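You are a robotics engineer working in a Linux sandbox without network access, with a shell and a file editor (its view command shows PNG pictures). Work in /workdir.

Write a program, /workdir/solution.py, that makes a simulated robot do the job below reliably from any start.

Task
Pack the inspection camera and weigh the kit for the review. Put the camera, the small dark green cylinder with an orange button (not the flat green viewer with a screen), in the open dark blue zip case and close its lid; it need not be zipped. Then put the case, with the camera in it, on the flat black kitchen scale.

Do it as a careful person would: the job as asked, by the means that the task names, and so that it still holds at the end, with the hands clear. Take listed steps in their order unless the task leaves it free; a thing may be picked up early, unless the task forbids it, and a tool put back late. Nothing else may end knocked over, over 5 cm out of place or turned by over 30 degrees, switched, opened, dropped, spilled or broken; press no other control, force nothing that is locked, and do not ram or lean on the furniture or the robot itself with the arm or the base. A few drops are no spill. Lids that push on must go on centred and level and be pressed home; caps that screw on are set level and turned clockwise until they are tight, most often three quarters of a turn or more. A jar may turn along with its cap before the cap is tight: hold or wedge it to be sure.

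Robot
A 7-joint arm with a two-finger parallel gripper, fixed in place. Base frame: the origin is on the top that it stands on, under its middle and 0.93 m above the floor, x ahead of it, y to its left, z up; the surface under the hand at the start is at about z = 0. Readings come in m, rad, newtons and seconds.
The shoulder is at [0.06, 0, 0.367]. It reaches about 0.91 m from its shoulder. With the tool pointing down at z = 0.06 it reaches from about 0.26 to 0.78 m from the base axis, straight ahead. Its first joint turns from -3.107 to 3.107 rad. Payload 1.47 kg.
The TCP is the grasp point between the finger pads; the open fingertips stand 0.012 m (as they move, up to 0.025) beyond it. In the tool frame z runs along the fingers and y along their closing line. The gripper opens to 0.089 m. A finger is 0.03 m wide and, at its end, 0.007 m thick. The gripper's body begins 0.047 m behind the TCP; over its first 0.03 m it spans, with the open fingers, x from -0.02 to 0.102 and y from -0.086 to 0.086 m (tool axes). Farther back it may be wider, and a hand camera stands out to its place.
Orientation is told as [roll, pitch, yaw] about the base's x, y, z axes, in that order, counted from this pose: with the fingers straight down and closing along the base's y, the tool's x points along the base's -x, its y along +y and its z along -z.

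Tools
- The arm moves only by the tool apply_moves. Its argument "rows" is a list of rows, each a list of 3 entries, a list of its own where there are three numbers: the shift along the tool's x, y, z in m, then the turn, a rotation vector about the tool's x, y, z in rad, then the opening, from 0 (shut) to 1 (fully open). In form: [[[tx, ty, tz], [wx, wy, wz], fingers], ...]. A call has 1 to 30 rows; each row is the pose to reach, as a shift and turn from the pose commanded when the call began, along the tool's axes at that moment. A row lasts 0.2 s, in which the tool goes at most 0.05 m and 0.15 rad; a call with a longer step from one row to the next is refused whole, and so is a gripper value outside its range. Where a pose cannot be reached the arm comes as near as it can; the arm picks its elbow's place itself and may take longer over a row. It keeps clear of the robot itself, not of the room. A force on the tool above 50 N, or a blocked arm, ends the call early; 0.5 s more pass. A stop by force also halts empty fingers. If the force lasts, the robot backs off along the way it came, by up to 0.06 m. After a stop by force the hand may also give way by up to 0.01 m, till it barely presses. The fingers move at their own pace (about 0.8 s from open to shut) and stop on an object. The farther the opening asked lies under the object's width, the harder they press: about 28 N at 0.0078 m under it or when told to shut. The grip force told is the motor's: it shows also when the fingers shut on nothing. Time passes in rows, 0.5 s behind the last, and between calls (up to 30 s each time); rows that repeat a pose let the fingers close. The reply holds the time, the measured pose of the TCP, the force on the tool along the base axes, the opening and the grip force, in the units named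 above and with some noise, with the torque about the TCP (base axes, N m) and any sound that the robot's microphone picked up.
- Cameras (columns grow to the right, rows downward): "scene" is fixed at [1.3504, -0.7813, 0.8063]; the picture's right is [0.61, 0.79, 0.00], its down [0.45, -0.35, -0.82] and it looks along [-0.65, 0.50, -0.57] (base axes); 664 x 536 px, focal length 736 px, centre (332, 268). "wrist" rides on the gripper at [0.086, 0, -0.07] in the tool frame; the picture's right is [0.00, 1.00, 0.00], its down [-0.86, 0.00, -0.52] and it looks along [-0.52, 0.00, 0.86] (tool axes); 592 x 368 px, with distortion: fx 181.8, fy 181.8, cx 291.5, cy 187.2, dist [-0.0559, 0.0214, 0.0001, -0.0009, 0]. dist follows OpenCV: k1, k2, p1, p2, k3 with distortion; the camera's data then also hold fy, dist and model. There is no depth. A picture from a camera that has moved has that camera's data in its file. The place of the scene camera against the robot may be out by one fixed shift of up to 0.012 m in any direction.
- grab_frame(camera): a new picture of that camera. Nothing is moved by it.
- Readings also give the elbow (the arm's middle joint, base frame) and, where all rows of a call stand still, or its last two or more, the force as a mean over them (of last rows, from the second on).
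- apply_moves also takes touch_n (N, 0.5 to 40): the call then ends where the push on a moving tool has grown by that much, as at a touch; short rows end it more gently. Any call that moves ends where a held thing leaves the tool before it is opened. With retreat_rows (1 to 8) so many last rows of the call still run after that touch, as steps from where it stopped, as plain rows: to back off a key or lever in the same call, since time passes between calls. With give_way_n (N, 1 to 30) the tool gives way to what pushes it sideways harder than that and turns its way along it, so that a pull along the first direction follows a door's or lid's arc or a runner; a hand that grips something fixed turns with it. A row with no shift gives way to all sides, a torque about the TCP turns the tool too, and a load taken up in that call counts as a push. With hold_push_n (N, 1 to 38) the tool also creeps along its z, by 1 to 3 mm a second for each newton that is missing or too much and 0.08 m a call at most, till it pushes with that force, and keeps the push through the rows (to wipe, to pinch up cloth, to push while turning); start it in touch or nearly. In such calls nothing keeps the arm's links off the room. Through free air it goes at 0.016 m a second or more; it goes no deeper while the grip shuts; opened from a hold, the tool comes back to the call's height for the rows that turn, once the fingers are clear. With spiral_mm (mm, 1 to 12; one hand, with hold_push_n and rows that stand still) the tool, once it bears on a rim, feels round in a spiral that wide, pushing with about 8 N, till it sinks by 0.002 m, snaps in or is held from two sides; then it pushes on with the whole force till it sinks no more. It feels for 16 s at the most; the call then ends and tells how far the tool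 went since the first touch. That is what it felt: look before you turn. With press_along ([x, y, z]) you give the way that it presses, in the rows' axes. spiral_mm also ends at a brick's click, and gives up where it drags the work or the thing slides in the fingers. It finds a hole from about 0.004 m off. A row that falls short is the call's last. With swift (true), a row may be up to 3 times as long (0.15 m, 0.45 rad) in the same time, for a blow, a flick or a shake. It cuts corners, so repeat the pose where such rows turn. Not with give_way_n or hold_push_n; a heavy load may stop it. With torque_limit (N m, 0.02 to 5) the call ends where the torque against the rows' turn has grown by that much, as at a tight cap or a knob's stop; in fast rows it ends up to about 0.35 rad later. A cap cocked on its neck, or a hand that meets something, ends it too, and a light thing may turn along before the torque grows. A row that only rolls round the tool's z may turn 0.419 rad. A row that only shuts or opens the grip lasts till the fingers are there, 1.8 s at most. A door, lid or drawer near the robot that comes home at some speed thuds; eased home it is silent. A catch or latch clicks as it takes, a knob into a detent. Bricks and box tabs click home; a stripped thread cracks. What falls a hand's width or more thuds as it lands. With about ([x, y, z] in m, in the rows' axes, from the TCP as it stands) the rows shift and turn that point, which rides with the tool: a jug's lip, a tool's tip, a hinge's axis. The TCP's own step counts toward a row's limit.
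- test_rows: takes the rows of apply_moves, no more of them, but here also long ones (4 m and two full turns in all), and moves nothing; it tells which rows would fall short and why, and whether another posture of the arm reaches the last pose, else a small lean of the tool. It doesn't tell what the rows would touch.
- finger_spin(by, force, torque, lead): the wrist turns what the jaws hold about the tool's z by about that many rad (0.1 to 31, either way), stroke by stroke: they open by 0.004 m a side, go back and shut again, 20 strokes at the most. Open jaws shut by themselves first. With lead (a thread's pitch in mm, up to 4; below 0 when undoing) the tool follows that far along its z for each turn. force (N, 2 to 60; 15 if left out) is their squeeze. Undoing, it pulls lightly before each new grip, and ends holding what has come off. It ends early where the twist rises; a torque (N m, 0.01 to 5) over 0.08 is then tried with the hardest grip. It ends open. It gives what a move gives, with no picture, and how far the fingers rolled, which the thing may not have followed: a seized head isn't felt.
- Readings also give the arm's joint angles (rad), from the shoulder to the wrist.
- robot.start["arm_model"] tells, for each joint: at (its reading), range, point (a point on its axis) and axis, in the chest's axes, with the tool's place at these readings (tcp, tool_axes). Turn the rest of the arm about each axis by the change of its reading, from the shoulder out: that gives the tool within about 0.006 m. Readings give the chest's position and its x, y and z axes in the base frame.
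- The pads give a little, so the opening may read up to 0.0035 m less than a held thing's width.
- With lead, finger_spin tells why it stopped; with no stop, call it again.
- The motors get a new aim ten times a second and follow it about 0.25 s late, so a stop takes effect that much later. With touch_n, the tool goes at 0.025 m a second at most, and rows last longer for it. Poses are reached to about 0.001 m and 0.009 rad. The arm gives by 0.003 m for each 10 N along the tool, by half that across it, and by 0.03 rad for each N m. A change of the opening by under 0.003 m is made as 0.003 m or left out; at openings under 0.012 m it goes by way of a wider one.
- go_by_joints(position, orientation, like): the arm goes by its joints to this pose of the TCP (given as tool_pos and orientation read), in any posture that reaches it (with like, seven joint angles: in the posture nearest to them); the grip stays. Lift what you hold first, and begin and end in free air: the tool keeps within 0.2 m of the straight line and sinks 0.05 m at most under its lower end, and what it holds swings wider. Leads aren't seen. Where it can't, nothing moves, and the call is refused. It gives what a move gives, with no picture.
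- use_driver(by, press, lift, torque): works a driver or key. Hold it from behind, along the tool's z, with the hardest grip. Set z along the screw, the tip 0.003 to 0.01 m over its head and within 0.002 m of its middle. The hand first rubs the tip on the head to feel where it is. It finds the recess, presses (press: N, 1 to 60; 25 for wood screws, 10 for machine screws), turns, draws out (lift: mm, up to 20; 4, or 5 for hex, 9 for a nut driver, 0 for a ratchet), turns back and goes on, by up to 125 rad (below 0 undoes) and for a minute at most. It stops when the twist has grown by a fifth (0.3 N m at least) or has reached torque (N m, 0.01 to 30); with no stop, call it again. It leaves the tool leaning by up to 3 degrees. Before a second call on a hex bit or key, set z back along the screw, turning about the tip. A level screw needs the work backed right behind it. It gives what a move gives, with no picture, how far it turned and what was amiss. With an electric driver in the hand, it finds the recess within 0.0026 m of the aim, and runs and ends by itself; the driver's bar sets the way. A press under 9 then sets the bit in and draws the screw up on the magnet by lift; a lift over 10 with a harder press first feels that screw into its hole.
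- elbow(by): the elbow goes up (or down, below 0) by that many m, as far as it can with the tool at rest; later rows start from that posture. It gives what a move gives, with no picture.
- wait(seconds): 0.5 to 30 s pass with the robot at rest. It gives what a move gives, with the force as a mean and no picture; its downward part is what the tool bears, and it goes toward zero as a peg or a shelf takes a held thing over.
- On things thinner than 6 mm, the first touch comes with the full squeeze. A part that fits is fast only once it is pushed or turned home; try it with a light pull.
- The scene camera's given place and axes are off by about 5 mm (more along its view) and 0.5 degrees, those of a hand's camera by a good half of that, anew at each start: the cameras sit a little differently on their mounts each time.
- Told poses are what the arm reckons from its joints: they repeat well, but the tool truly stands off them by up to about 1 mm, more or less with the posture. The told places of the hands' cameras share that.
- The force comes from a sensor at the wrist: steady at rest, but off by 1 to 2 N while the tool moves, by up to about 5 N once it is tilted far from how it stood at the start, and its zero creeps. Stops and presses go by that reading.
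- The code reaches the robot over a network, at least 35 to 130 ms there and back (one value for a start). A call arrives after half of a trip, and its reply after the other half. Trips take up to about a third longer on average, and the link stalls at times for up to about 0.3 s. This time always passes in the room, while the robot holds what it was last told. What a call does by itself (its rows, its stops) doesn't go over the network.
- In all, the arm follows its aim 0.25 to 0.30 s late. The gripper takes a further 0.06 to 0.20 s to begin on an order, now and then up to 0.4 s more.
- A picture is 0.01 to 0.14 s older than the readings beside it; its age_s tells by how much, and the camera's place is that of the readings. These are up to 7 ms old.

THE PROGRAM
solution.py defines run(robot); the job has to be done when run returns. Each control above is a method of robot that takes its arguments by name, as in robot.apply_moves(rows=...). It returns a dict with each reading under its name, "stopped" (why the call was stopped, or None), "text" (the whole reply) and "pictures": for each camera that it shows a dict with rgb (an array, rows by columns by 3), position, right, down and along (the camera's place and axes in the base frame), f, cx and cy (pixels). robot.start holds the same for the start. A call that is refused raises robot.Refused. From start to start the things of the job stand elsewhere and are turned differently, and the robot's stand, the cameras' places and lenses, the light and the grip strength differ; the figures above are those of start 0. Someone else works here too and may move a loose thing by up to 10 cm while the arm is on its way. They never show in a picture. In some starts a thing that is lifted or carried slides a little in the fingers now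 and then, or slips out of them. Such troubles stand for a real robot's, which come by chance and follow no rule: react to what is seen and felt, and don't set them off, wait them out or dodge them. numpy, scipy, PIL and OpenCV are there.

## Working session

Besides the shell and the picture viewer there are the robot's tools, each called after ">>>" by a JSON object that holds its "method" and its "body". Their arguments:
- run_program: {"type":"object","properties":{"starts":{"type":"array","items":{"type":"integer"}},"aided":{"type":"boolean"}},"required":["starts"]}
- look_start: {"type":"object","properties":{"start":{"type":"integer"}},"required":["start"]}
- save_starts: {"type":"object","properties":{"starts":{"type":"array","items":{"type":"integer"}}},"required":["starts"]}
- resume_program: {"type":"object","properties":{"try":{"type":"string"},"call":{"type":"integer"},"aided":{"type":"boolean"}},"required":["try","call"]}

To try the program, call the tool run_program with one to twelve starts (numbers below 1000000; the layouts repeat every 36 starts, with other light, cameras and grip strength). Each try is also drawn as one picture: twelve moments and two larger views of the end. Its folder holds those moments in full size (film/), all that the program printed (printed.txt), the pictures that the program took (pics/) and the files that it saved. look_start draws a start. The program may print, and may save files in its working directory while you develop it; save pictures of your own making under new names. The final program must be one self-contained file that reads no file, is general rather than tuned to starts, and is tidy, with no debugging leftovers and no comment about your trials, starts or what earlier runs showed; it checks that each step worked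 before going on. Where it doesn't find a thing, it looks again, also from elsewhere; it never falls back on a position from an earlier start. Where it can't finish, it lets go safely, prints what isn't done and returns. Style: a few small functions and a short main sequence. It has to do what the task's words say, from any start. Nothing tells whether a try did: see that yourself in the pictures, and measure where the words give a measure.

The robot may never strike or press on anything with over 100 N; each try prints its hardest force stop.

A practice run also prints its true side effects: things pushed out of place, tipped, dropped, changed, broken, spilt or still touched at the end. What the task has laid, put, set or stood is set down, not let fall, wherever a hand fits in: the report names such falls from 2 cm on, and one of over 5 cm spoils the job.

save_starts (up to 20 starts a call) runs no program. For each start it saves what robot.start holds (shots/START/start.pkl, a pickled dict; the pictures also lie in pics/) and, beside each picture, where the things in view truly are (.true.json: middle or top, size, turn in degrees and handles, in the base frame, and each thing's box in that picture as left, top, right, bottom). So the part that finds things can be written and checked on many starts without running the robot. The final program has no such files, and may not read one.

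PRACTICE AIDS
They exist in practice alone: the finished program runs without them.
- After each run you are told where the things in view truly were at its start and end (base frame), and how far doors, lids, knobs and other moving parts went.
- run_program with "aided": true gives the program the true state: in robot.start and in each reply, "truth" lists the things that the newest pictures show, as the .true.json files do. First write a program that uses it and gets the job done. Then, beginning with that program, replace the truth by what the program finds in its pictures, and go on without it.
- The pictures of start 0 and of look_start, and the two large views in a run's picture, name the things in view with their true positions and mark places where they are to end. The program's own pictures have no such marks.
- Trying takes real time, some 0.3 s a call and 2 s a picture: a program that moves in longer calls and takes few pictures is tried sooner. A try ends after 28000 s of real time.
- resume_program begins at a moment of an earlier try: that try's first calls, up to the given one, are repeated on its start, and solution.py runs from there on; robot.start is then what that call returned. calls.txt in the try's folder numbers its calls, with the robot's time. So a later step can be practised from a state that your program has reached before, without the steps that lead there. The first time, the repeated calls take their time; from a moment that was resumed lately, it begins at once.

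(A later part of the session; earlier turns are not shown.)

```bash
cd /workdir; cat > dev/chk.py <<'E'
import glob,cv2,numpy as np,sys,json
pre=sys.argv[1]
tiles=[]
for d in sorted(glob.glob(f'runs/{pre}_start*')):
    pics=sorted(glob.glob(d+'/pics/*wrist.png'))[1:]
    calls=[l.split() for l in open(d+'/calls.txt')]
    t=[float(c[1]) for c in calls]; names=[c[3] for c in calls]
    grabs=[i for i,n in enumerate(names) if n=='grab_frame']
    # the lid push: a long move two calls after a picture
    push=[k for k,i in enumerate(grabs) if i+2<len(t) and names[i+2]=='apply_moves' and t[i+2]-t[i+1]>4.8 and t[i+1]-t[i]<2.5]
    k=push[-1] if push else 8
    a=cv2.imread(pics[k-1]); a=(255*(a/255.)**0.7).astype(np.uint8)[20:320,146:446]
    b=cv2.imread(pics[-1])[40:240,196:396]; b=cv2.resize(b,(300,300),interpolation=cv2.INTER_CUBIC)
    tile=np.hstack([a,b]); cv2.putText(tile,d.split('start')[1],(4,20),0,0.7,(0,0,255),2)
    tiles.append(tile)
while len(tiles)%3: tiles.append(0*tiles[0])
cv2.imwrite('dev/chk.png',np.vstack([np.hstack(tiles[i:i+3]) for i in range(0,len(tiles),3)]))
E
python3 dev/chk.py 031
```

```text
(no output)
```

View /workdir/dev/chk.png

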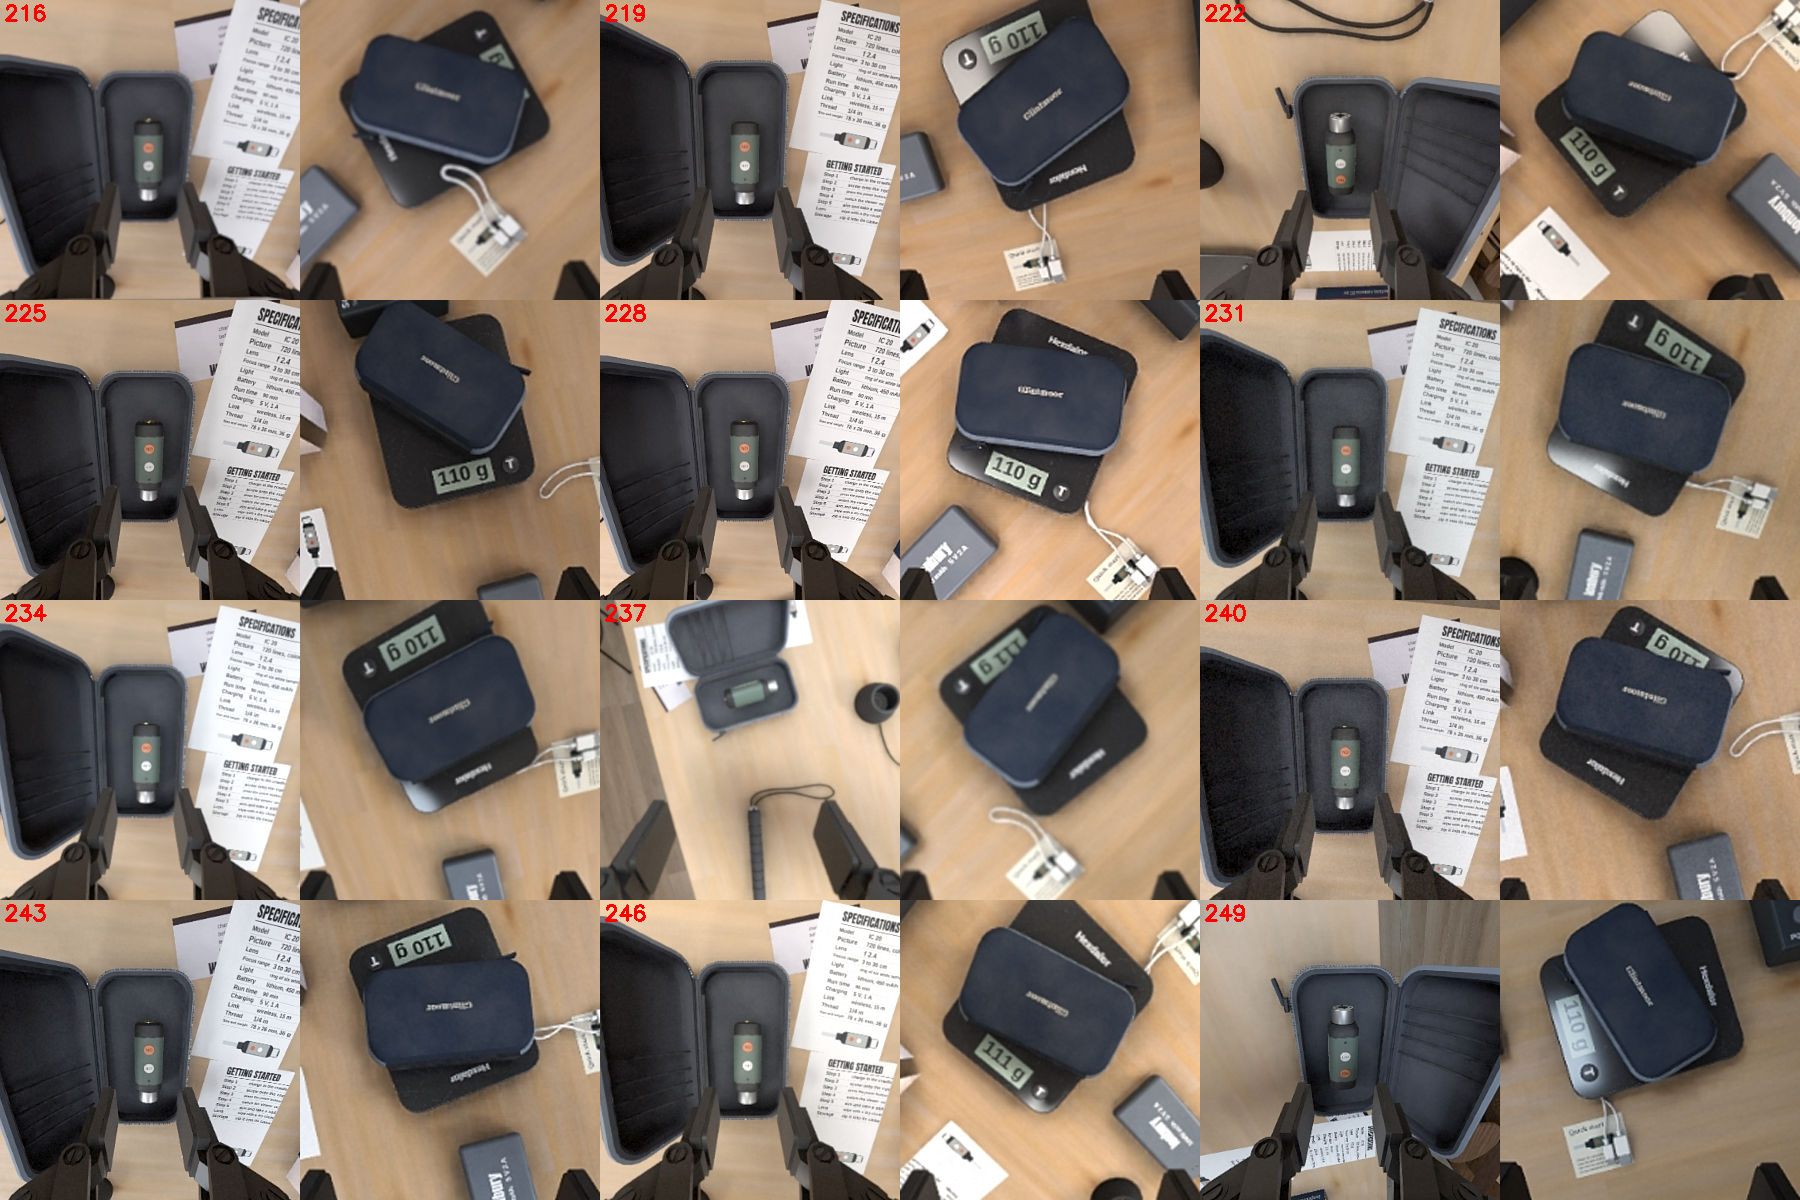

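>>> {"method": "run_program", "body": {"starts": [217,220,223,226,229,232,235,238,241,244,247,250]}}

```text
start 217: the program ran to its end; ended at 214 s after 127 calls; force stops 0; side effects: none; picture: runs/032_start217/film.png
truly, at the start (base frame, m): inspection camera middle [0.395, 0.058, 0.013], turned -37.0 degrees; zip case middle [0.77, -0.068, 0.01], turned -40.0 degrees; zip case lid middle [0.713, -0.021, 0.052], turned to 115.0 degrees (shut 0.0, open 178.0); kitchen scale middle [0.685, -0.388, 0.009], turned -71.0 degrees; cradle lead middle [0.483, -0.146, 0.003]; cradle plug middle [0.474, -0.219, 0.011], turned 135.0 degrees; viewer power button middle [0.335, -0.041, 0.019], slid to -0.0 (shut 0.0, open 0.002); viewer still button middle [0.315, -0.061, 0.019], slid to -0.0 (shut 0.0, open 0.002); charging cradle middle [0.58, -0.177, 0.014], turned -45.0 degrees; camera light button middle [0.395, 0.058, 0.026], slid to -0.0 (shut 0.0, open 0.002); camera power button middle [0.382, 0.068, 0.026], slid to -0.0 (shut 0.0, open 0.002); power bank middle [0.527, -0.272, 0.011], turned 135.0 degrees; lid pocket cord middle [0.687, -0.059, 0.054]; camera viewer middle [0.29, -0.014, 0.009], turned -50.0 degrees; lid pocket cord middle [0.695, -0.049, 0.054]; lid pocket cord middle [0.704, -0.039, 0.054]
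truly, at the end (base frame, m): zip case middle [0.684, -0.389, 0.028], turned -147.0 degrees; zip case lid middle [0.684, -0.389, 0.051], turned to 0.0 degrees (shut 0.0, open 178.0); kitchen scale middle [0.685, -0.388, 0.009], turned -71.0 degrees; case zip middle [0.613, -0.37, 0.036], slid to 0.0 (shut 0.104, open 0.0); power bank middle [0.527, -0.272, 0.011], turned 135.0 degrees; cradle plug middle [0.474, -0.219, 0.011], turned 135.0 degrees; charging cradle middle [0.58, -0.177, 0.014], turned -45.0 degrees; white charging lead middle [0.565, -0.451, 0.002]; kitchen scale tare button middle [0.636, -0.456, 0.019], slid to -0.0 (shut 0.0, open 0.002); quick start card middle [0.516, -0.474, 0.0], turned -45.0 degrees; cradle lead middle [0.483, -0.146, 0.003]; small white plug middle [0.517, -0.486, 0.004], turned -118.0 degrees; big white plug middle [0.53, -0.495, 0.004], turned -130.0 degrees; camera box dust flap middle [0.845, -0.34, 0.092], turned to 88.8 degrees (shut 0.0, open 140.0); camera box inner flap middle [0.826, -0.327, 0.047], turned to 93.0 degrees (shut 0.0, open 150.0); camera box end flap middle [0.843, -0.365, 0.048], turned to 90.0 degrees (shut 0.0, open 160.0)
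truly, parts that move: zip case lid turns from 0 (shut) to 178 (open) degrees: 115 at the start, -0 to 115 on the way, 0 at the end; viewer power button slides from 0 (shut) to 2 (open) mm: -0 at the start, -0 to -0 on the way, -0 at the end; viewer still button slides from 0 (shut) to 2 (open) mm: -0 at the start, -0 to -0 on the way, -0 at the end; camera light button slides from 0 (shut) to 2 (open) mm: -0 at the start, -0 to -0 on the way, -0 at the end; camera power button slides from 0 (shut) to 2 (open) mm: -0 at the start, -0 to -0 on the way, -0 at the end; stick tip section slides from 0 (shut) to 218 (open) mm: 0 at the start, 0 to 0 on the way, 0 at the end; stick first section slides from 0 (shut) to 218 (open) mm: 0 at the start, 0 to 0 on the way, 0 at the end; stick second section slides from 0 (shut) to 218 (open) mm: 0 at the start, 0 to 0 on the way, 0 at the end
Trouble: the camera has moved.
The camera is in the shut case, and the case is on the scale.

start 220: the program ran to its end; ended at 164 s after 98 calls; force stops 0; side effects: none; picture: runs/032_start220/film.png
truly, at the start (base frame, m): inspection camera middle [0.395, 0.058, 0.013], turned -37.0 degrees; zip case middle [0.77, -0.068, 0.01], turned -40.0 degrees; zip case lid middle [0.713, -0.021, 0.052], turned to 115.0 degrees (shut 0.0, open 178.0); kitchen scale middle [0.684, -0.413, 0.009], turned -162.0 degrees; cradle plug middle [0.474, -0.219, 0.011], turned 135.0 degrees; power bank middle [0.527, -0.272, 0.011], turned 135.0 degrees; quick start card middle [0.516, -0.474, 0.0], turned -45.0 degrees; small white plug middle [0.517, -0.486, 0.004], turned -117.0 degrees; big white plug middle [0.53, -0.495, 0.004], turned -130.0 degrees; viewer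 still button middle [0.315, -0.061, 0.019], slid to -0.0 (shut 0.0, open 0.002); cradle lead middle [0.483, -0.146, 0.003]; white charging lead middle [0.564, -0.451, 0.002]; viewer power button middle [0.335, -0.041, 0.019], slid to -0.0 (shut 0.0, open 0.002); kitchen scale tare button middle [0.617, -0.363, 0.019], slid to -0.0 (shut 0.0, open 0.002)
truly, at the end (base frame, m): zip case middle [0.684, -0.414, 0.028], turned -72.0 degrees; zip case lid middle [0.684, -0.414, 0.051], turned to 0.0 degrees (shut 0.0, open 178.0); kitchen scale middle [0.684, -0.413, 0.009], turned -162.0 degrees; power bank middle [0.527, -0.272, 0.011], turned 135.0 degrees; kitchen scale tare button middle [0.617, -0.363, 0.019], slid to -0.0 (shut 0.0, open 0.002); cradle plug middle [0.474, -0.219, 0.011], turned 135.0 degrees; white charging lead middle [0.564, -0.451, 0.002]; charging cradle middle [0.58, -0.177, 0.014], turned -45.0 degrees; quick start card middle [0.516, -0.474, 0.0], turned -45.0 degrees; case zip middle [0.647, -0.477, 0.036], slid to 0.0 (shut 0.104, open 0.0); small white plug middle [0.517, -0.486, 0.004], turned -117.0 degrees; big white plug middle [0.53, -0.495, 0.004], turned -130.0 degrees; cradle lead middle [0.483, -0.146, 0.003]; camera box dust flap middle [0.845, -0.34, 0.092], turned to 88.8 degrees (shut 0.0, open 140.0); camera box inner flap middle [0.826, -0.327, 0.047], turned to 93.0 degrees (shut 0.0, open 150.0); camera box end flap middle [0.843, -0.365, 0.048], turned to 90.0 degrees (shut 0.0, open 160.0)
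truly, parts that move: zip case lid turns from 0 (shut) to 178 (open) degrees: 115 at the start, -0 to 115.1 on the way, 0 at the end; viewer still button slides from 0 (shut) to 2 (open) mm: -0 at the start, -0 to -0 on the way, -0 at the end; viewer power button slides from 0 (shut) to 2 (open) mm: -0 at the start, -0 to -0 on the way, -0 at the end; kitchen scale tare button slides from 0 (shut) to 2 (open) mm: -0 at the start, -0 to -0 on the way, -0 at the end; stick tip section slides from 0 (shut) to 218 (open) mm: 0 at the start, 0 to 0 on the way, 0 at the end; camera light button slides from 0 (shut) to 2 (open) mm: -0 at the start, -0 to -0 on the way, -0 at the end; camera power button slides from 0 (shut) to 2 (open) mm: -0 at the start, -0 to -0 on the way, -0 at the end; stick first section slides from 0 (shut) to 218 (open) mm: 0 at the start, 0 to 0 on the way, 0 at the end
The camera is in the shut case, and the case is on the scale.

start 223: the program ran to its end; ended at 198 s after 127 calls; force stops 0; side effects: none; picture: runs/032_start223/film.png
truly, at the start (base frame, m): inspection camera middle [0.395, 0.058, 0.013], turned -37.0 degrees; zip case middle [0.77, -0.068, 0.01], turned -40.0 degrees; zip case lid middle [0.713, -0.021, 0.052], turned to 115.0 degrees (shut 0.0, open 178.0); kitchen scale middle [0.691, -0.418, 0.009], turned -24.0 degrees; stick tip section middle [0.565, 0.215, 0.01], slid to 0.0 (shut 0.0, open 0.218); telescopic stick middle [0.588, 0.181, 0.01], turned 147.0 degrees; camera power button middle [0.382, 0.068, 0.026], slid to -0.0 (shut 0.0, open 0.002); camera light button middle [0.395, 0.058, 0.026], slid to -0.0 (shut 0.0, open 0.002); clear packing tray middle [0.297, 0.315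, 0.007], turned -28.0 degrees; hook tip middle [0.262, 0.17, 0.03], turned -76.0 degrees; wrist cord middle [0.625, 0.017, 0.002]; long carton middle [0.287, 0.381, 0.015], turned 151.0 degrees; magnet tip middle [0.219, 0.191, 0.027], turned -72.0 degrees; viewer power button middle [0.335, -0.041, 0.019], slid to -0.0 (shut 0.0, open 0.002); lid pocket cord middle [0.714, -0.027, 0.054]; lid pocket cord middle [0.704, -0.039, 0.054]
truly, at the end (base frame, m): zip case middle [0.691, -0.419, 0.028], turned -99.0 degrees; zip case lid middle [0.691, -0.419, 0.051], turned to 0.0 degrees (shut 0.0, open 178.0); kitchen scale middle [0.691, -0.418, 0.009], turned -24.0 degrees; power bank middle [0.527, -0.272, 0.011], turned 135.0 degrees; cradle plug middle [0.474, -0.219, 0.011], turned 135.0 degrees; case zip middle [0.629, -0.459, 0.036], slid to 0.0 (shut 0.104, open 0.0); charging cradle middle [0.58, -0.177, 0.014], turned -45.0 degrees; white charging lead middle [0.565, -0.451, 0.002]; quick start card middle [0.516, -0.474, 0.0], turned -45.0 degrees; small white plug middle [0.517, -0.486, 0.004], turned -119.0 degrees; big white plug middle [0.53, -0.495, 0.004], turned -131.0 degrees; cradle lead middle [0.483, -0.146, 0.003]; kitchen scale tare button middle [0.707, -0.5, 0.019], slid to -0.0 (shut 0.0, open 0.002); camera box dust flap middle [0.845, -0.34, 0.092], turned to 88.8 degrees (shut 0.0, open 140.0); camera box inner flap middle [0.826, -0.327, 0.047], turned to 93.0 degrees (shut 0.0, open 150.0); camera box end flap middle [0.843, -0.365, 0.048], turned to 90.0 degrees (shut 0.0, open 160.0)
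truly, parts that move: zip case lid turns from 0 (shut) to 178 (open) degrees: 115 at the start, -0 to 115.3 on the way, 0 at the end; stick tip section slides from 0 (shut) to 218 (open) mm: 0 at the start, 0 to 0 on the way, 0 at the end; camera power button slides from 0 (shut) to 2 (open) mm: -0 at the start, -0 to -0 on the way, -0 at the end; camera light button slides from 0 (shut) to 2 (open) mm: -0 at the start, -0 to -0 on the way, -0 at the end; viewer power button slides from 0 (shut) to 2 (open) mm: -0 at the start, -0 to -0 on the way, -0 at the end; viewer still button slides from 0 (shut) to 2 (open) mm: -0 at the start, -0 to -0 on the way, -0 at the end; stick first section slides from 0 (shut) to 218 (open) mm: 0 at the start, 0 to 0 on the way, 0 at the end; case zip slides from 104 (shut) to 0 (open) mm: 0 at the start, 0 to 0 on the way, 0 at the end
Trouble: the camera has moved.
The camera is in the shut case, and the case is on the scale.

start 226: the program ran to its end; ended at 155 s after 98 calls; force stops 0; side effects: none; picture: runs/032_start226/film.png
truly, at the start (base frame, m): inspection camera middle [0.395, 0.058, 0.013], turned -37.0 degrees; zip case middle [0.705, -0.064, 0.01], turned -137.0 degrees; zip case lid middle [0.758, -0.013, 0.052], turned to 115.5 degrees (shut 0.0, open 178.0); kitchen scale middle [0.662, -0.441, 0.009], turned -134.0 degrees; cradle plug middle [0.474, -0.219, 0.011], turned 135.0 degrees; power bank middle [0.527, -0.272, 0.011], turned 135.0 degrees; cradle lead middle [0.483, -0.146, 0.003]; charging cradle middle [0.58, -0.177, 0.014], turned -45.0 degrees; viewer still button middle [0.315, -0.061, 0.019], slid to -0.0 (shut 0.0, open 0.002); viewer power button middle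 [0.335, -0.041, 0.019], slid to -0.0 (shut 0.0, open 0.002); kitchen scale tare button middle [0.579, -0.428, 0.019], slid to -0.0 (shut 0.0, open 0.002); white charging lead middle [0.565, -0.461, 0.019]; case zip middle [0.632, -0.057, 0.018], slid to 0.0 (shut 0.104, open 0.0); quick start card middle [0.516, -0.474, 0.0], turned -45.0 degrees; small white plug middle [0.517, -0.486, 0.004], turned -54.0 degrees; camera viewer middle [0.29, -0.014, 0.009], turned -50.0 degrees
truly, at the end (base frame, m): zip case middle [0.666, -0.448, 0.028], turned -179.0 degrees; zip case lid middle [0.666, -0.448, 0.051], turned to 0.0 degrees (shut 0.0, open 178.0); kitchen scale middle [0.662, -0.441, 0.009], turned -134.0 degrees; case zip middle [0.617, -0.393, 0.036], slid to 0.0 (shut 0.104, open 0.0); power bank middle [0.527, -0.272, 0.011], turned 135.0 degrees; kitchen scale tare button middle [0.579, -0.428, 0.019], slid to -0.0 (shut 0.0, open 0.002); white charging lead middle [0.565, -0.461, 0.019]; cradle plug middle [0.474, -0.219, 0.011], turned 135.0 degrees; quick start card middle [0.516, -0.474, 0.0], turned -45.0 degrees; small white plug middle [0.517, -0.486, 0.004], turned -54.0 degrees; big white plug middle [0.53, -0.495, 0.004], turned -44.0 degrees; charging cradle middle [0.58, -0.177, 0.014], turned -45.0 degrees; cradle lead middle [0.483, -0.146, 0.003]; camera box dust flap middle [0.845, -0.34, 0.092], turned to 88.8 degrees (shut 0.0, open 140.0); camera box inner flap middle [0.826, -0.327, 0.047], turned to 93.0 degrees (shut 0.0, open 150.0); camera box end flap middle [0.843, -0.365, 0.048], turned to 90.0 degrees (shut 0.0, open 160.0)
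truly, parts that move: zip case lid turns from 0 (shut) to 178 (open) degrees: 115.5 at the start, -0 to 115.5 on the way, 0 at the end; viewer still button slides from 0 (shut) to 2 (open) mm: -0 at the start, -0 to -0 on the way, -0 at the end; viewer power button slides from 0 (shut) to 2 (open) mm: -0 at the start, -0 to -0 on the way, -0 at the end; kitchen scale tare button slides from 0 (shut) to 2 (open) mm: -0 at the start, -0 to -0 on the way, -0 at the end; case zip slides from 104 (shut) to 0 (open) mm: 0 at the start, 0 to 0 on the way, 0 at the end; camera light button slides from 0 (shut) to 2 (open) mm: -0 at the start, -0 to -0 on the way, -0 at the end; camera power button slides from 0 (shut) to 2 (open) mm: -0 at the start, -0 to -0 on the way, -0 at the end; stick tip section slides from 0 (shut) to 218 (open) mm: 0 at the start, 0 to 0 on the way, 0 at the end
The camera is in the shut case, and the case is on the scale.

start 229: the program ran to its end; ended at 156 s after 94 calls; force stops 0; side effects: none; picture: runs/032_start229/film.png
truly, at the start (base frame, m): inspection camera middle [0.395, 0.058, 0.013], turned -37.0 degrees; zip case middle [0.678, -0.107, 0.01], turned -137.0 degrees; zip case lid middle [0.731, -0.057, 0.052], turned to 114.8 degrees (shut 0.0, open 178.0); kitchen scale middle [0.654, -0.396, 0.009], turned -30.0 degrees; cradle plug middle [0.474, -0.219, 0.011], turned 135.0 degrees; power bank middle [0.527, -0.272, 0.011], turned 135.0 degrees; quick start card middle [0.516, -0.474, 0.0], turned -45.0 degrees; small white plug middle [0.517, -0.486, 0.004], turned -21.0 degrees; big white plug middle [0.53, -0.495, 0.004], turned -9.0 degrees; white charging lead middle [0.569, -0.463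, 0.015]; cradle lead middle [0.483, -0.146, 0.003]; charging cradle middle [0.58, -0.177, 0.014], turned -45.0 degrees; kitchen scale tare button middle [0.661, -0.48, 0.019], slid to -0.0 (shut 0.0, open 0.002); viewer still button middle [0.315, -0.061, 0.019], slid to -0.0 (shut 0.0, open 0.002); viewer power button middle [0.335, -0.041, 0.019], slid to -0.0 (shut 0.0, open 0.002)
truly, at the end (base frame, m): zip case middle [0.655, -0.396, 0.028], turned -120.0 degrees; zip case lid middle [0.655, -0.396, 0.051], turned to 0.0 degrees (shut 0.0, open 178.0); kitchen scale middle [0.654, -0.396, 0.009], turned -30.0 degrees; case zip middle [0.583, -0.411, 0.036], slid to 0.0 (shut 0.104, open 0.0); power bank middle [0.527, -0.272, 0.011], turned 135.0 degrees; cradle plug middle [0.474, -0.219, 0.011], turned 135.0 degrees; white charging lead middle [0.569, -0.463, 0.015]; charging cradle middle [0.58, -0.177, 0.014], turned -45.0 degrees; quick start card middle [0.516, -0.474, 0.0], turned -45.0 degrees; small white plug middle [0.517, -0.486, 0.004], turned -21.0 degrees; big white plug middle [0.53, -0.495, 0.004], turned -9.0 degrees; cradle lead middle [0.483, -0.146, 0.003]; kitchen scale tare button middle [0.661, -0.48, 0.019], slid to -0.0 (shut 0.0, open 0.002); camera box dust flap middle [0.845, -0.34, 0.092], turned to 88.8 degrees (shut 0.0, open 140.0); camera box inner flap middle [0.826, -0.327, 0.047], turned to 93.0 degrees (shut 0.0, open 150.0); camera box end flap middle [0.843, -0.365, 0.048], turned to 90.0 degrees (shut 0.0, open 160.0)
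truly, parts that move: zip case lid turns from 0 (shut) to 178 (open) degrees: 114.8 at the start, -0 to 114.8 on the way, 0 at the end; kitchen scale tare button slides from 0 (shut) to 2 (open) mm: -0 at the start, -0 to -0 on the way, -0 at the end; viewer still button slides from 0 (shut) to 2 (open) mm: -0 at the start, -0 to -0 on the way, -0 at the end; viewer power button slides from 0 (shut) to 2 (open) mm: -0 at the start, -0 to -0 on the way, -0 at the end; stick tip section slides from 0 (shut) to 218 (open) mm: 0 at the start, 0 to 0 on the way, 0 at the end; case zip slides from 104 (shut) to 0 (open) mm: 0 at the start, 0 to 0 on the way, 0 at the end; camera light button slides from 0 (shut) to 2 (open) mm: -0 at the start, -0 to -0 on the way, -0 at the end; camera power button slides from 0 (shut) to 2 (open) mm: -0 at the start, -0 to -0 on the way, -0 at the end
The camera is in the shut case, and the case is on the scale.

start 232: the program ran to its end; ended at 158 s after 94 calls; force stops 0; side effects: none; picture: runs/032_start232/film.png
truly, at the start (base frame, m): inspection camera middle [0.36, 0.093, 0.013], turned -37.0 degrees; zip case middle [0.642, -0.094, 0.01], turned -131.0 degrees; zip case lid middle [0.69, -0.039, 0.052], turned to 114.8 degrees (shut 0.0, open 178.0); kitchen scale middle [0.64, -0.358, 0.009], turned -117.0 degrees; cradle plug middle [0.438, -0.183, 0.011], turned 135.0 degrees; power bank middle [0.492, -0.237, 0.011], turned 135.0 degrees; quick start card middle [0.481, -0.438, 0.0], turned -45.0 degrees; small white plug middle [0.481, -0.451, 0.004], turned -138.0 degrees; cradle lead middle [0.448, -0.11, 0.003]; big white plug middle [0.494, -0.459, 0.004], turned -144.0 degrees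; kitchen scale tare button middle [0.557, -0.371, 0.019], slid to -0.0 (shut 0.0, open 0.002); white charging lead middle [0.531, -0.418, 0.003]; viewer still button middle [0.279, -0.026, 0.019], slid to -0.0 (shut 0.0, open 0.002); viewer power button middle [0.3, -0.006, 0.019], slid to -0.0 (shut 0.0, open 0.002); charging cradle middle [0.544, -0.141, 0.014], turned -45.0 degrees
truly, at the end (base frame, m): zip case middle [0.641, -0.364, 0.028], turned 168.0 degrees; zip case lid middle [0.641, -0.364, 0.051], turned to 0.0 degrees (shut 0.0, open 178.0); kitchen scale middle [0.64, -0.358, 0.009], turned -117.0 degrees; case zip middle [0.605, -0.3, 0.036], slid to 0.0 (shut 0.104, open 0.0); kitchen scale tare button middle [0.557, -0.371, 0.019], slid to -0.0 (shut 0.0, open 0.002); power bank middle [0.492, -0.237, 0.011], turned 135.0 degrees; white charging lead middle [0.531, -0.418, 0.003]; quick start card middle [0.481, -0.438, 0.0], turned -45.0 degrees; small white plug middle [0.481, -0.451, 0.004], turned -138.0 degrees; cradle plug middle [0.438, -0.183, 0.011], turned 135.0 degrees; big white plug middle [0.494, -0.459, 0.004], turned -144.0 degrees; charging cradle middle [0.544, -0.141, 0.014], turned -45.0 degrees; camera box dust flap middle [0.81, -0.304, 0.092], turned to 88.8 degrees (shut 0.0, open 140.0); cradle lead middle [0.448, -0.11, 0.003]; camera box inner flap middle [0.79, -0.291, 0.047], turned to 93.0 degrees (shut 0.0, open 150.0); camera box end flap middle [0.807, -0.329, 0.048], turned to 90.0 degrees (shut 0.0, open 160.0)
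truly, parts that move: zip case lid turns from 0 (shut) to 178 (open) degrees: 114.8 at the start, -0 to 114.8 on the way, 0 at the end; kitchen scale tare button slides from 0 (shut) to 2 (open) mm: -0 at the start, -0 to -0 on the way, -0 at the end; viewer still button slides from 0 (shut) to 2 (open) mm: -0 at the start, -0 to -0 on the way, -0 at the end; viewer power button slides from 0 (shut) to 2 (open) mm: -0 at the start, -0 to -0 on the way, -0 at the end; case zip slides from 104 (shut) to 0 (open) mm: 0 at the start, 0 to 0 on the way, 0 at the end; stick tip section slides from 0 (shut) to 218 (open) mm: 0 at the start, 0 to 0 on the way, 0 at the end; camera light button slides from 0 (shut) to 2 (open) mm: -0 at the start, -0 to -0 on the way, -0 at the end; camera power button slides from 0 (shut) to 2 (open) mm: -0 at the start, -0 to -0 on the way, -0 at the end
The camera is in the shut case, and the case is on the scale.

start 235: the program ran to its end; ended at 161 s after 98 calls; force stops 0; side effects: none; picture: runs/032_start235/film.png
truly, at the start (base frame, m): inspection camera middle [0.36, 0.093, 0.013], turned -37.0 degrees; zip case middle [0.734, -0.033, 0.01], turned -40.0 degrees; zip case lid middle [0.678, 0.014, 0.052], turned to 115.0 degrees (shut 0.0, open 178.0); kitchen scale middle [0.675, -0.352, 0.009], turned -154.0 degrees; camera power button middle [0.346, 0.104, 0.026], slid to -0.0 (shut 0.0, open 0.002); camera light button middle [0.36, 0.093, 0.026], slid to -0.0 (shut 0.0, open 0.002); stick tip section middle [0.53, 0.251, 0.01], slid to 0.0 (shut 0.0, open 0.218); clear packing tray middle [0.262, 0.351, 0.007], turned -28.0 degrees; hook tip middle [0.226, 0.205, 0.03], turned -76.0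 degrees; telescopic stick middle [0.553, 0.216, 0.01], turned 147.0 degrees; long carton middle [0.251, 0.416, 0.015], turned 151.0 degrees; magnet tip middle [0.184, 0.226, 0.027], turned -72.0 degrees; mirror tip middle [0.163, 0.269, 0.022], turned -67.0 degrees; viewer power button middle [0.3, -0.006, 0.019], slid to -0.0 (shut 0.0, open 0.002); camera viewer middle [0.255, 0.021, 0.009], turned -50.0 degrees; steel parts dish middle [0.138, 0.117, 0.014], turned -45.0 degrees
truly, at the end (base frame, m): zip case middle [0.675, -0.351, 0.028], turned -49.0 degrees; zip case lid middle [0.675, -0.351, 0.051], turned to 0.0 degrees (shut 0.0, open 178.0); kitchen scale middle [0.675, -0.352, 0.009], turned -154.0 degrees; kitchen scale tare button middle [0.601, -0.312, 0.019], slid to -0.0 (shut 0.0, open 0.002); power bank middle [0.492, -0.237, 0.011], turned 135.0 degrees; white charging lead middle [0.529, -0.416, 0.002]; charging cradle middle [0.544, -0.141, 0.014], turned -45.0 degrees; case zip middle [0.665, -0.424, 0.036], slid to 0.0 (shut 0.104, open 0.0); cradle plug middle [0.438, -0.183, 0.011], turned 135.0 degrees; quick start card middle [0.481, -0.438, 0.0], turned -45.0 degrees; small white plug middle [0.481, -0.451, 0.004], turned -119.0 degrees; big white plug middle [0.494, -0.459, 0.004], turned -131.0 degrees; camera box dust flap middle [0.81, -0.304, 0.092], turned to 88.8 degrees (shut 0.0, open 140.0); camera box inner flap middle [0.79, -0.291, 0.047], turned to 93.0 degrees (shut 0.0, open 150.0); cradle lead middle [0.448, -0.11, 0.003]; camera box end flap middle [0.807, -0.329, 0.048], turned to 90.0 degrees (shut 0.0, open 160.0)
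truly, parts that move: zip case lid turns from 0 (shut) to 178 (open) degrees: 115 at the start, -0 to 115 on the way, 0 at the end; camera power button slides from 0 (shut) to 2 (open) mm: -0 at the start, -0 to -0 on the way, -0 at the end; camera light button slides from 0 (shut) to 2 (open) mm: -0 at the start, -0 to -0 on the way, -0 at the end; stick tip section slides from 0 (shut) to 218 (open) mm: 0 at the start, 0 to 0 on the way, 0 at the end; viewer power button slides from 0 (shut) to 2 (open) mm: -0 at the start, -0 to -0 on the way, -0 at the end; viewer still button slides from 0 (shut) to 2 (open) mm: -0 at the start, -0 to -0 on the way, -0 at the end; kitchen scale tare button slides from 0 (shut) to 2 (open) mm: -0 at the start, -0 to -0 on the way, -0 at the end; camera box dust flap turns from 0 (shut) to 140 (open) degrees: 88.8 at the start, 88.8 to 88.8 on the way, 88.8 at the end
The camera is in the shut case, and the case is on the scale.

start 238: the program ran to its end; ended at 151 s after 98 calls; force stops 0; side effects: none; picture: runs/032_start238/film.png
truly, at the start (base frame, m): inspection camera middle [0.36, 0.093, 0.013], turned -37.0 degrees; zip case middle [0.734, -0.033, 0.01], turned -40.0 degrees; zip case lid middle [0.678, 0.014, 0.052], turned to 115.0 degrees (shut 0.0, open 178.0); kitchen scale middle [0.674, -0.351, 0.009], turned 82.0 degrees; camera light button middle [0.36, 0.093, 0.026], slid to -0.0 (shut 0.0, open 0.002); camera power button middle [0.346, 0.104, 0.026], slid to -0.0 (shut 0.0, open 0.002); wrist cord middle [0.59, 0.052, 0.002]; lid pocket cord middle [0.652, -0.024, 0.054]; lid pocket cord middle [0.66, -0.014, 0.054]; viewer power button middle [0.3, -0.006, 0.019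], slid to -0.0 (shut 0.0, open 0.002); lid pocket cord middle [0.668, -0.004, 0.054]; lid pocket cord middle [0.678, 0.008, 0.054]; cradle lead middle [0.448, -0.11, 0.003]; telescopic stick middle [0.553, 0.216, 0.01], turned 147.0 degrees; viewer still button middle [0.279, -0.026, 0.019], slid to -0.0 (shut 0.0, open 0.002); camera viewer middle [0.255, 0.021, 0.009], turned -50.0 degrees
truly, at the end (base frame, m): zip case middle [0.66, -0.353, 0.028], turned -23.0 degrees; zip case lid middle [0.66, -0.353, 0.051], turned to 0.0 degrees (shut 0.0, open 178.0); kitchen scale middle [0.674, -0.351, 0.009], turned 82.0 degrees; power bank middle [0.492, -0.237, 0.011], turned 135.0 degrees; white charging lead middle [0.529, -0.416, 0.002]; cradle plug middle [0.438, -0.183, 0.011], turned 135.0 degrees; case zip middle [0.684, -0.422, 0.036], slid to 0.0 (shut 0.104, open 0.0); charging cradle middle [0.544, -0.141, 0.014], turned -45.0 degrees; quick start card middle [0.481, -0.438, 0.0], turned -45.0 degrees; small white plug middle [0.481, -0.451, 0.004], turned -119.0 degrees; big white plug middle [0.494, -0.459, 0.004], turned -131.0 degrees; kitchen scale tare button middle [0.749, -0.312, 0.019], slid to -0.0 (shut 0.0, open 0.002); camera box dust flap middle [0.81, -0.304, 0.092], turned to 88.8 degrees (shut 0.0, open 140.0); camera box inner flap middle [0.79, -0.291, 0.047], turned to 93.0 degrees (shut 0.0, open 150.0); cradle lead middle [0.448, -0.11, 0.003]; camera box end flap middle [0.807, -0.329, 0.048], turned to 90.0 degrees (shut 0.0, open 160.0)
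truly, parts that move: zip case lid turns from 0 (shut) to 178 (open) degrees: 115 at the start, -0 to 115 on the way, 0 at the end; camera light button slides from 0 (shut) to 2 (open) mm: -0 at the start, -0 to -0 on the way, -0 at the end; camera power button slides from 0 (shut) to 2 (open) mm: -0 at the start, -0 to -0 on the way, -0 at the end; viewer power button slides from 0 (shut) to 2 (open) mm: -0 at the start, -0 to -0 on the way, -0 at the end; viewer still button slides from 0 (shut) to 2 (open) mm: -0 at the start, -0 to -0 on the way, -0 at the end; stick tip section slides from 0 (shut) to 218 (open) mm: 0 at the start, 0 to 0 on the way, 0 at the end; kitchen scale tare button slides from 0 (shut) to 2 (open) mm: -0 at the start, -0 to -0 on the way, -0 at the end; camera box dust flap turns from 0 (shut) to 140 (open) degrees: 88.8 at the start, 88.8 to 88.8 on the way, 88.8 at the end
The camera is in the shut case, and the case is on the scale.

start 241: the program ran to its end; ended at 207 s after 125 calls; force stops 0; side effects: none; picture: runs/032_start241/film.png
truly, at the start (base frame, m): inspection camera middle [0.36, 0.093, 0.013], turned -37.0 degrees; zip case middle [0.734, -0.033, 0.01], turned -40.0 degrees; zip case lid middle [0.678, 0.014, 0.052], turned to 115.0 degrees (shut 0.0, open 178.0); kitchen scale middle [0.692, -0.369, 0.009], turned -128.0 degrees; lid pocket cord middle [0.652, -0.024, 0.054]; lid pocket cord middle [0.66, -0.014, 0.054]; cradle lead middle [0.448, -0.11, 0.003]; lid pocket cord middle [0.668, -0.004, 0.054]; charging cradle middle [0.544, -0.141, 0.014], turned -45.0 degrees; lid pocket cord middle [0.678, 0.008, 0.054]; cradle plug middle [0.438, -0.183, 0.011], turned 135.0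 degrees; wrist cord middle [0.59, 0.052, 0.002]; camera light button middle [0.36, 0.093, 0.026], slid to -0.0 (shut 0.0, open 0.002); power bank middle [0.492, -0.237, 0.011], turned 135.0 degrees; viewer power button middle [0.3, -0.006, 0.019], slid to -0.0 (shut 0.0, open 0.002); camera power button middle [0.346, 0.104, 0.026], slid to -0.0 (shut 0.0, open 0.002)
truly, at the end (base frame, m): zip case middle [0.703, -0.373, 0.028], turned -83.0 degrees; zip case lid middle [0.703, -0.373, 0.051], turned to 0.0 degrees (shut 0.0, open 178.0); kitchen scale middle [0.692, -0.369, 0.009], turned -128.0 degrees; kitchen scale tare button middle [0.608, -0.364, 0.019], slid to -0.0 (shut 0.0, open 0.002); power bank middle [0.492, -0.237, 0.011], turned 135.0 degrees; white charging lead middle [0.529, -0.416, 0.002]; case zip middle [0.655, -0.427, 0.036], slid to 0.0 (shut 0.104, open 0.0); charging cradle middle [0.544, -0.141, 0.014], turned -45.0 degrees; cradle plug middle [0.438, -0.183, 0.011], turned 135.0 degrees; quick start card middle [0.481, -0.438, 0.0], turned -45.0 degrees; small white plug middle [0.481, -0.451, 0.004], turned -119.0 degrees; big white plug middle [0.494, -0.459, 0.004], turned -131.0 degrees; camera box dust flap middle [0.81, -0.304, 0.092], turned to 88.8 degrees (shut 0.0, open 140.0); camera box inner flap middle [0.79, -0.291, 0.047], turned to 93.0 degrees (shut 0.0, open 150.0); cradle lead middle [0.448, -0.11, 0.003]; camera box end flap middle [0.807, -0.329, 0.048], turned to 90.0 degrees (shut 0.0, open 160.0)
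truly, parts that move: zip case lid turns from 0 (shut) to 178 (open) degrees: 115 at the start, -0 to 115 on the way, 0 at the end; camera light button slides from 0 (shut) to 2 (open) mm: -0 at the start, -0 to -0 on the way, -0 at the end; viewer power button slides from 0 (shut) to 2 (open) mm: -0 at the start, -0 to -0 on the way, -0 at the end; camera power button slides from 0 (shut) to 2 (open) mm: -0 at the start, -0 to -0 on the way, -0 at the end; stick first section slides from 0 (shut) to 218 (open) mm: 0 at the start, 0 to 0 on the way, 0 at the end; stick second section slides from 0 (shut) to 218 (open) mm: 0 at the start, 0 to 0 on the way, 0 at the end; stick tip section slides from 0 (shut) to 218 (open) mm: 0 at the start, 0 to 0 on the way, 0 at the end; viewer still button slides from 0 (shut) to 2 (open) mm: -0 at the start, -0 to -0 on the way, -0 at the end
Trouble: the camera has moved.
The camera is in the shut case, and the case is on the scale.

start 244: the program ran to its end; ended at 181 s after 114 calls; force stops 0; side effects: cam light was changed; picture: runs/032_start244/film.png
truly, at the start (base frame, m): inspection camera middle [0.395, 0.058, 0.013], turned -37.0 degrees; zip case middle [0.77, -0.068, 0.01], turned -40.0 degrees; zip case lid middle [0.713, -0.021, 0.052], turned to 115.0 degrees (shut 0.0, open 178.0); kitchen scale middle [0.671, -0.377, 0.009], turned 140.0 degrees; camera light button middle [0.395, 0.058, 0.026], slid to -0.0 (shut 0.0, open 0.002); camera power button middle [0.382, 0.068, 0.026], slid to -0.0 (shut 0.0, open 0.002); viewer power button middle [0.335, -0.041, 0.019], slid to -0.0 (shut 0.0, open 0.002); viewer still button middle [0.315, -0.061, 0.019], slid to -0.0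 (shut 0.0, open 0.002); cradle lead middle [0.483, -0.146, 0.003]; wrist cord middle [0.625, 0.017, 0.002]; camera viewer middle [0.29, -0.014, 0.009], turned -50.0 degrees; telescopic stick middle [0.588, 0.181, 0.01], turned 147.0 degrees; stick tip section middle [0.565, 0.215, 0.01], slid to 0.0 (shut 0.0, open 0.218); charging cradle middle [0.58, -0.177, 0.014], turned -45.0 degrees; cradle plug middle [0.474, -0.219, 0.011], turned 135.0 degrees; hook tip middle [0.262, 0.17, 0.03], turned -76.0 degrees
truly, at the end (base frame, m): zip case middle [0.671, -0.376, 0.028], turned -115.0 degrees; zip case lid middle [0.671, -0.376, 0.051], turned to 0.0 degrees (shut 0.0, open 178.0); kitchen scale middle [0.671, -0.377, 0.009], turned 140.0 degrees; power bank middle [0.527, -0.272, 0.011], turned 135.0 degrees; case zip middle [0.601, -0.397, 0.036], slid to 0.0 (shut 0.104, open 0.0); cradle plug middle [0.474, -0.219, 0.011], turned 135.0 degrees; kitchen scale tare button middle [0.678, -0.293, 0.019], slid to -0.0 (shut 0.0, open 0.002); charging cradle middle [0.58, -0.177, 0.014], turned -45.0 degrees; white charging lead middle [0.563, -0.451, 0.004]; cradle lead middle [0.483, -0.146, 0.003]; quick start card middle [0.516, -0.474, 0.0], turned -45.0 degrees; small white plug middle [0.517, -0.486, 0.004], turned -104.0 degrees; big white plug middle [0.53, -0.495, 0.004], turned -111.0 degrees; camera box dust flap middle [0.845, -0.34, 0.092], turned to 88.8 degrees (shut 0.0, open 140.0); camera box inner flap middle [0.826, -0.327, 0.047], turned to 93.0 degrees (shut 0.0, open 150.0); camera box end flap middle [0.843, -0.365, 0.048], turned to 90.0 degrees (shut 0.0, open 160.0)
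truly, parts that move: zip case lid turns from 0 (shut) to 178 (open) degrees: 115 at the start, -0 to 115 on the way, 0 at the end; camera light button slides from 0 (shut) to 2 (open) mm: -0 at the start, -0 to 0.3 on the way, -0 at the end; camera power button slides from 0 (shut) to 2 (open) mm: -0 at the start, -0 to -0 on the way, -0 at the end; viewer power button slides from 0 (shut) to 2 (open) mm: -0 at the start, -0 to -0 on the way, -0 at the end; viewer still button slides from 0 (shut) to 2 (open) mm: -0 at the start, -0 to -0 on the way, -0 at the end; stick tip section slides from 0 (shut) to 218 (open) mm: 0 at the start, 0 to 0 on the way, 0 at the end; stick first section slides from 0 (shut) to 218 (open) mm: 0 at the start, 0 to 0 on the way, 0 at the end; stick second section slides from 0 (shut) to 218 (open) mm: 0 at the start, 0 to 0 on the way, 0 at the end
Trouble: the thing slipped out of the fingers.
The camera is in the shut case, and the case is on the scale.

start 247: the program ran to its end; ended at 464 s after 258 calls; force stops 0; side effects: none; picture: runs/032_start247/film.png
truly, at the start (base frame, m): inspection camera middle [0.36, 0.093, 0.013], turned -37.0 degrees; zip case middle [0.734, -0.033, 0.01], turned -40.0 degrees; zip case lid middle [0.678, 0.014, 0.052], turned to 115.0 degrees (shut 0.0, open 178.0); kitchen scale middle [0.626, -0.37, 0.009], turned -53.0 degrees; stick tip section middle [0.53, 0.251, 0.01], slid to 0.0 (shut 0.0, open 0.218); telescopic stick middle [0.553, 0.216, 0.01], turned 147.0 degrees; camera power button middle [0.346, 0.104, 0.026], slid to -0.0 (shut 0.0, open 0.002); camera light button middle [0.36, 0.093, 0.026], slid to -0.0 (shut 0.0, open 0.002); clear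 packing tray middle [0.262, 0.351, 0.007], turned -28.0 degrees; long carton middle [0.251, 0.416, 0.015], turned 151.0 degrees; hook tip middle [0.226, 0.205, 0.03], turned -76.0 degrees; magnet tip middle [0.184, 0.226, 0.027], turned -72.0 degrees; wrist cord middle [0.59, 0.052, 0.002]; mirror tip middle [0.163, 0.269, 0.022], turned -67.0 degrees; viewer power button middle [0.3, -0.006, 0.019], slid to -0.0 (shut 0.0, open 0.002); lid pocket cord middle [0.678, 0.008, 0.054]
truly, at the end (base frame, m): inspection camera middle [0.265, 0.107, 0.013], turned -92.0 degrees; zip case middle [0.734, -0.033, 0.01], turned -40.0 degrees; zip case lid middle [0.678, 0.014, 0.052], turned to 115.0 degrees (shut 0.0, open 178.0); kitchen scale middle [0.626, -0.37, 0.009], turned -53.0 degrees; lid pocket cord middle [0.66, -0.014, 0.054]; lid pocket cord middle [0.668, -0.004, 0.054]; lid pocket cord middle [0.652, -0.024, 0.054]; lid pocket cord middle [0.678, 0.008, 0.054]; wrist cord middle [0.59, 0.052, 0.002]; telescopic stick middle [0.553, 0.216, 0.01], turned 147.0 degrees; microphone middle [0.867, 0.144, 0.324], turned to 0.0 degrees (shut 0.0, open 25.0); charging cradle middle [0.544, -0.141, 0.014], turned -45.0 degrees; case zip middle [0.737, -0.106, 0.018], slid to 0.0 (shut 0.104, open 0.0); cradle lead middle [0.448, -0.11, 0.003]; foam windscreen middle [0.873, 0.191, 0.37], turned -63.0 degrees; microphone lead middle [0.927, -0.014, 0.281]
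truly, parts that move: zip case lid turns from 0 (shut) to 178 (open) degrees: 115 at the start, 115 to 115 on the way, 115 at the end; stick tip section slides from 0 (shut) to 218 (open) mm: 0 at the start, 0 to 0 on the way, 0 at the end; camera power button slides from 0 (shut) to 2 (open) mm: -0 at the start, -0 to -0 on the way, -0 at the end; camera light button slides from 0 (shut) to 2 (open) mm: -0 at the start, -0 to -0 on the way, -0 at the end; viewer power button slides from 0 (shut) to 2 (open) mm: -0 at the start, -0 to -0 on the way, -0 at the end; viewer still button slides from 0 (shut) to 2 (open) mm: -0 at the start, -0 to -0 on the way, -0 at the end; stick first section slides from 0 (shut) to 218 (open) mm: 0 at the start, 0 to 0 on the way, 0 at the end; kitchen scale tare button slides from 0 (shut) to 2 (open) mm: -0 at the start, -0 to -0 on the way, -0 at the end
Trouble: the camera has moved.
Trouble: the place is out of reach.
Trouble: the place is out of reach.
Trouble: the place is out of reach.
Trouble: the place is out of reach.
Trouble: the place is out of reach.
Trouble: the place is out of reach.
Trouble: the place is out of reach.
Trouble: the place is out of reach.
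Trouble: the place is out of reach.
Trouble: the place is out of reach.
Trouble: the place is out of reach.
Not done: the camera is not in the case; the lid is not shut; the case is not on the scale

start 250: the program ran to its end; ended at 167 s after 98 calls; force stops 0; side effects: none; picture: runs/032_start250/film.png
truly, at the start (base frame, m): inspection camera middle [0.395, 0.058, 0.013], turned -37.0 degrees; zip case middle [0.77, -0.068, 0.01], turned -40.0 degrees; zip case lid middle [0.713, -0.021, 0.052], turned to 115.0 degrees (shut 0.0, open 178.0); kitchen scale middle [0.683, -0.392, 0.009], turned 147.0 degrees; camera light button middle [0.395, 0.058, 0.026], slid to -0.0 (shut 0.0, open 0.002); camera power button middle [0.382, 0.068, 0.026], slid to -0.0 (shut 0.0, open 0.002); viewer power button middle [0.335, -0.041, 0.019], slid to -0.0 (shut 0.0, open 0.002); viewer still button middle [0.315, -0.061, 0.019], slid to -0.0 (shut 0.0, open 0.002); camera viewer middle [0.29, -0.014, 0.009], turned -50.0 degrees; cradle lead middle [0.483, -0.146, 0.003]; wrist cord middle [0.625, 0.017, 0.002]; lid pocket cord middle [0.687, -0.059, 0.054]; lid pocket cord middle [0.695, -0.049, 0.054]; telescopic stick middle [0.588, 0.181, 0.01], turned 147.0 degrees; lid pocket cord middle [0.704, -0.039, 0.054]; lid pocket cord middle [0.714, -0.027, 0.054]
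truly, at the end (base frame, m): zip case middle [0.683, -0.392, 0.028], turned -109.0 degrees; zip case lid middle [0.683, -0.392, 0.051], turned to 0.0 degrees (shut 0.0, open 178.0); kitchen scale middle [0.683, -0.392, 0.009], turned 147.0 degrees; power bank middle [0.527, -0.272, 0.011], turned 135.0 degrees; case zip middle [0.616, -0.421, 0.036], slid to 0.0 (shut 0.104, open 0.0); cradle plug middle [0.474, -0.219, 0.011], turned 135.0 degrees; kitchen scale tare button middle [0.679, -0.308, 0.019], slid to -0.0 (shut 0.0, open 0.002); charging cradle middle [0.58, -0.177, 0.014], turned -45.0 degrees; white charging lead middle [0.563, -0.45, 0.004]; quick start card middle [0.516, -0.474, 0.0], turned -45.0 degrees; cradle lead middle [0.483, -0.146, 0.003]; small white plug middle [0.517, -0.486, 0.004], turned -126.0 degrees; big white plug middle [0.53, -0.495, 0.004], turned -111.0 degrees; camera box dust flap middle [0.845, -0.34, 0.092], turned to 88.8 degrees (shut 0.0, open 140.0); camera box inner flap middle [0.826, -0.327, 0.047], turned to 93.0 degrees (shut 0.0, open 150.0); camera box end flap middle [0.843, -0.365, 0.048], turned to 90.0 degrees (shut 0.0, open 160.0)
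truly, parts that move: zip case lid turns from 0 (shut) to 178 (open) degrees: 115 at the start, -0 to 115 on the way, 0 at the end; camera light button slides from 0 (shut) to 2 (open) mm: -0 at the start, -0 to -0 on the way, -0 at the end; camera power button slides from 0 (shut) to 2 (open) mm: -0 at the start, -0 to -0 on the way, -0 at the end; viewer power button slides from 0 (shut) to 2 (open) mm: -0 at the start, -0 to -0 on the way, -0 at the end; viewer still button slides from 0 (shut) to 2 (open) mm: -0 at the start, -0 to -0 on the way, -0 at the end; stick tip section slides from 0 (shut) to 218 (open) mm: 0 at the start, 0 to 0 on the way, 0 at the end; stick first section slides from 0 (shut) to 218 (open) mm: 0 at the start, 0 to 0 on the way, 0 at the end; stick second section slides from 0 (shut) to 218 (open) mm: 0 at the start, 0 to 0 on the way, 0 at the end
The camera is in the shut case, and the case is on the scale.
```

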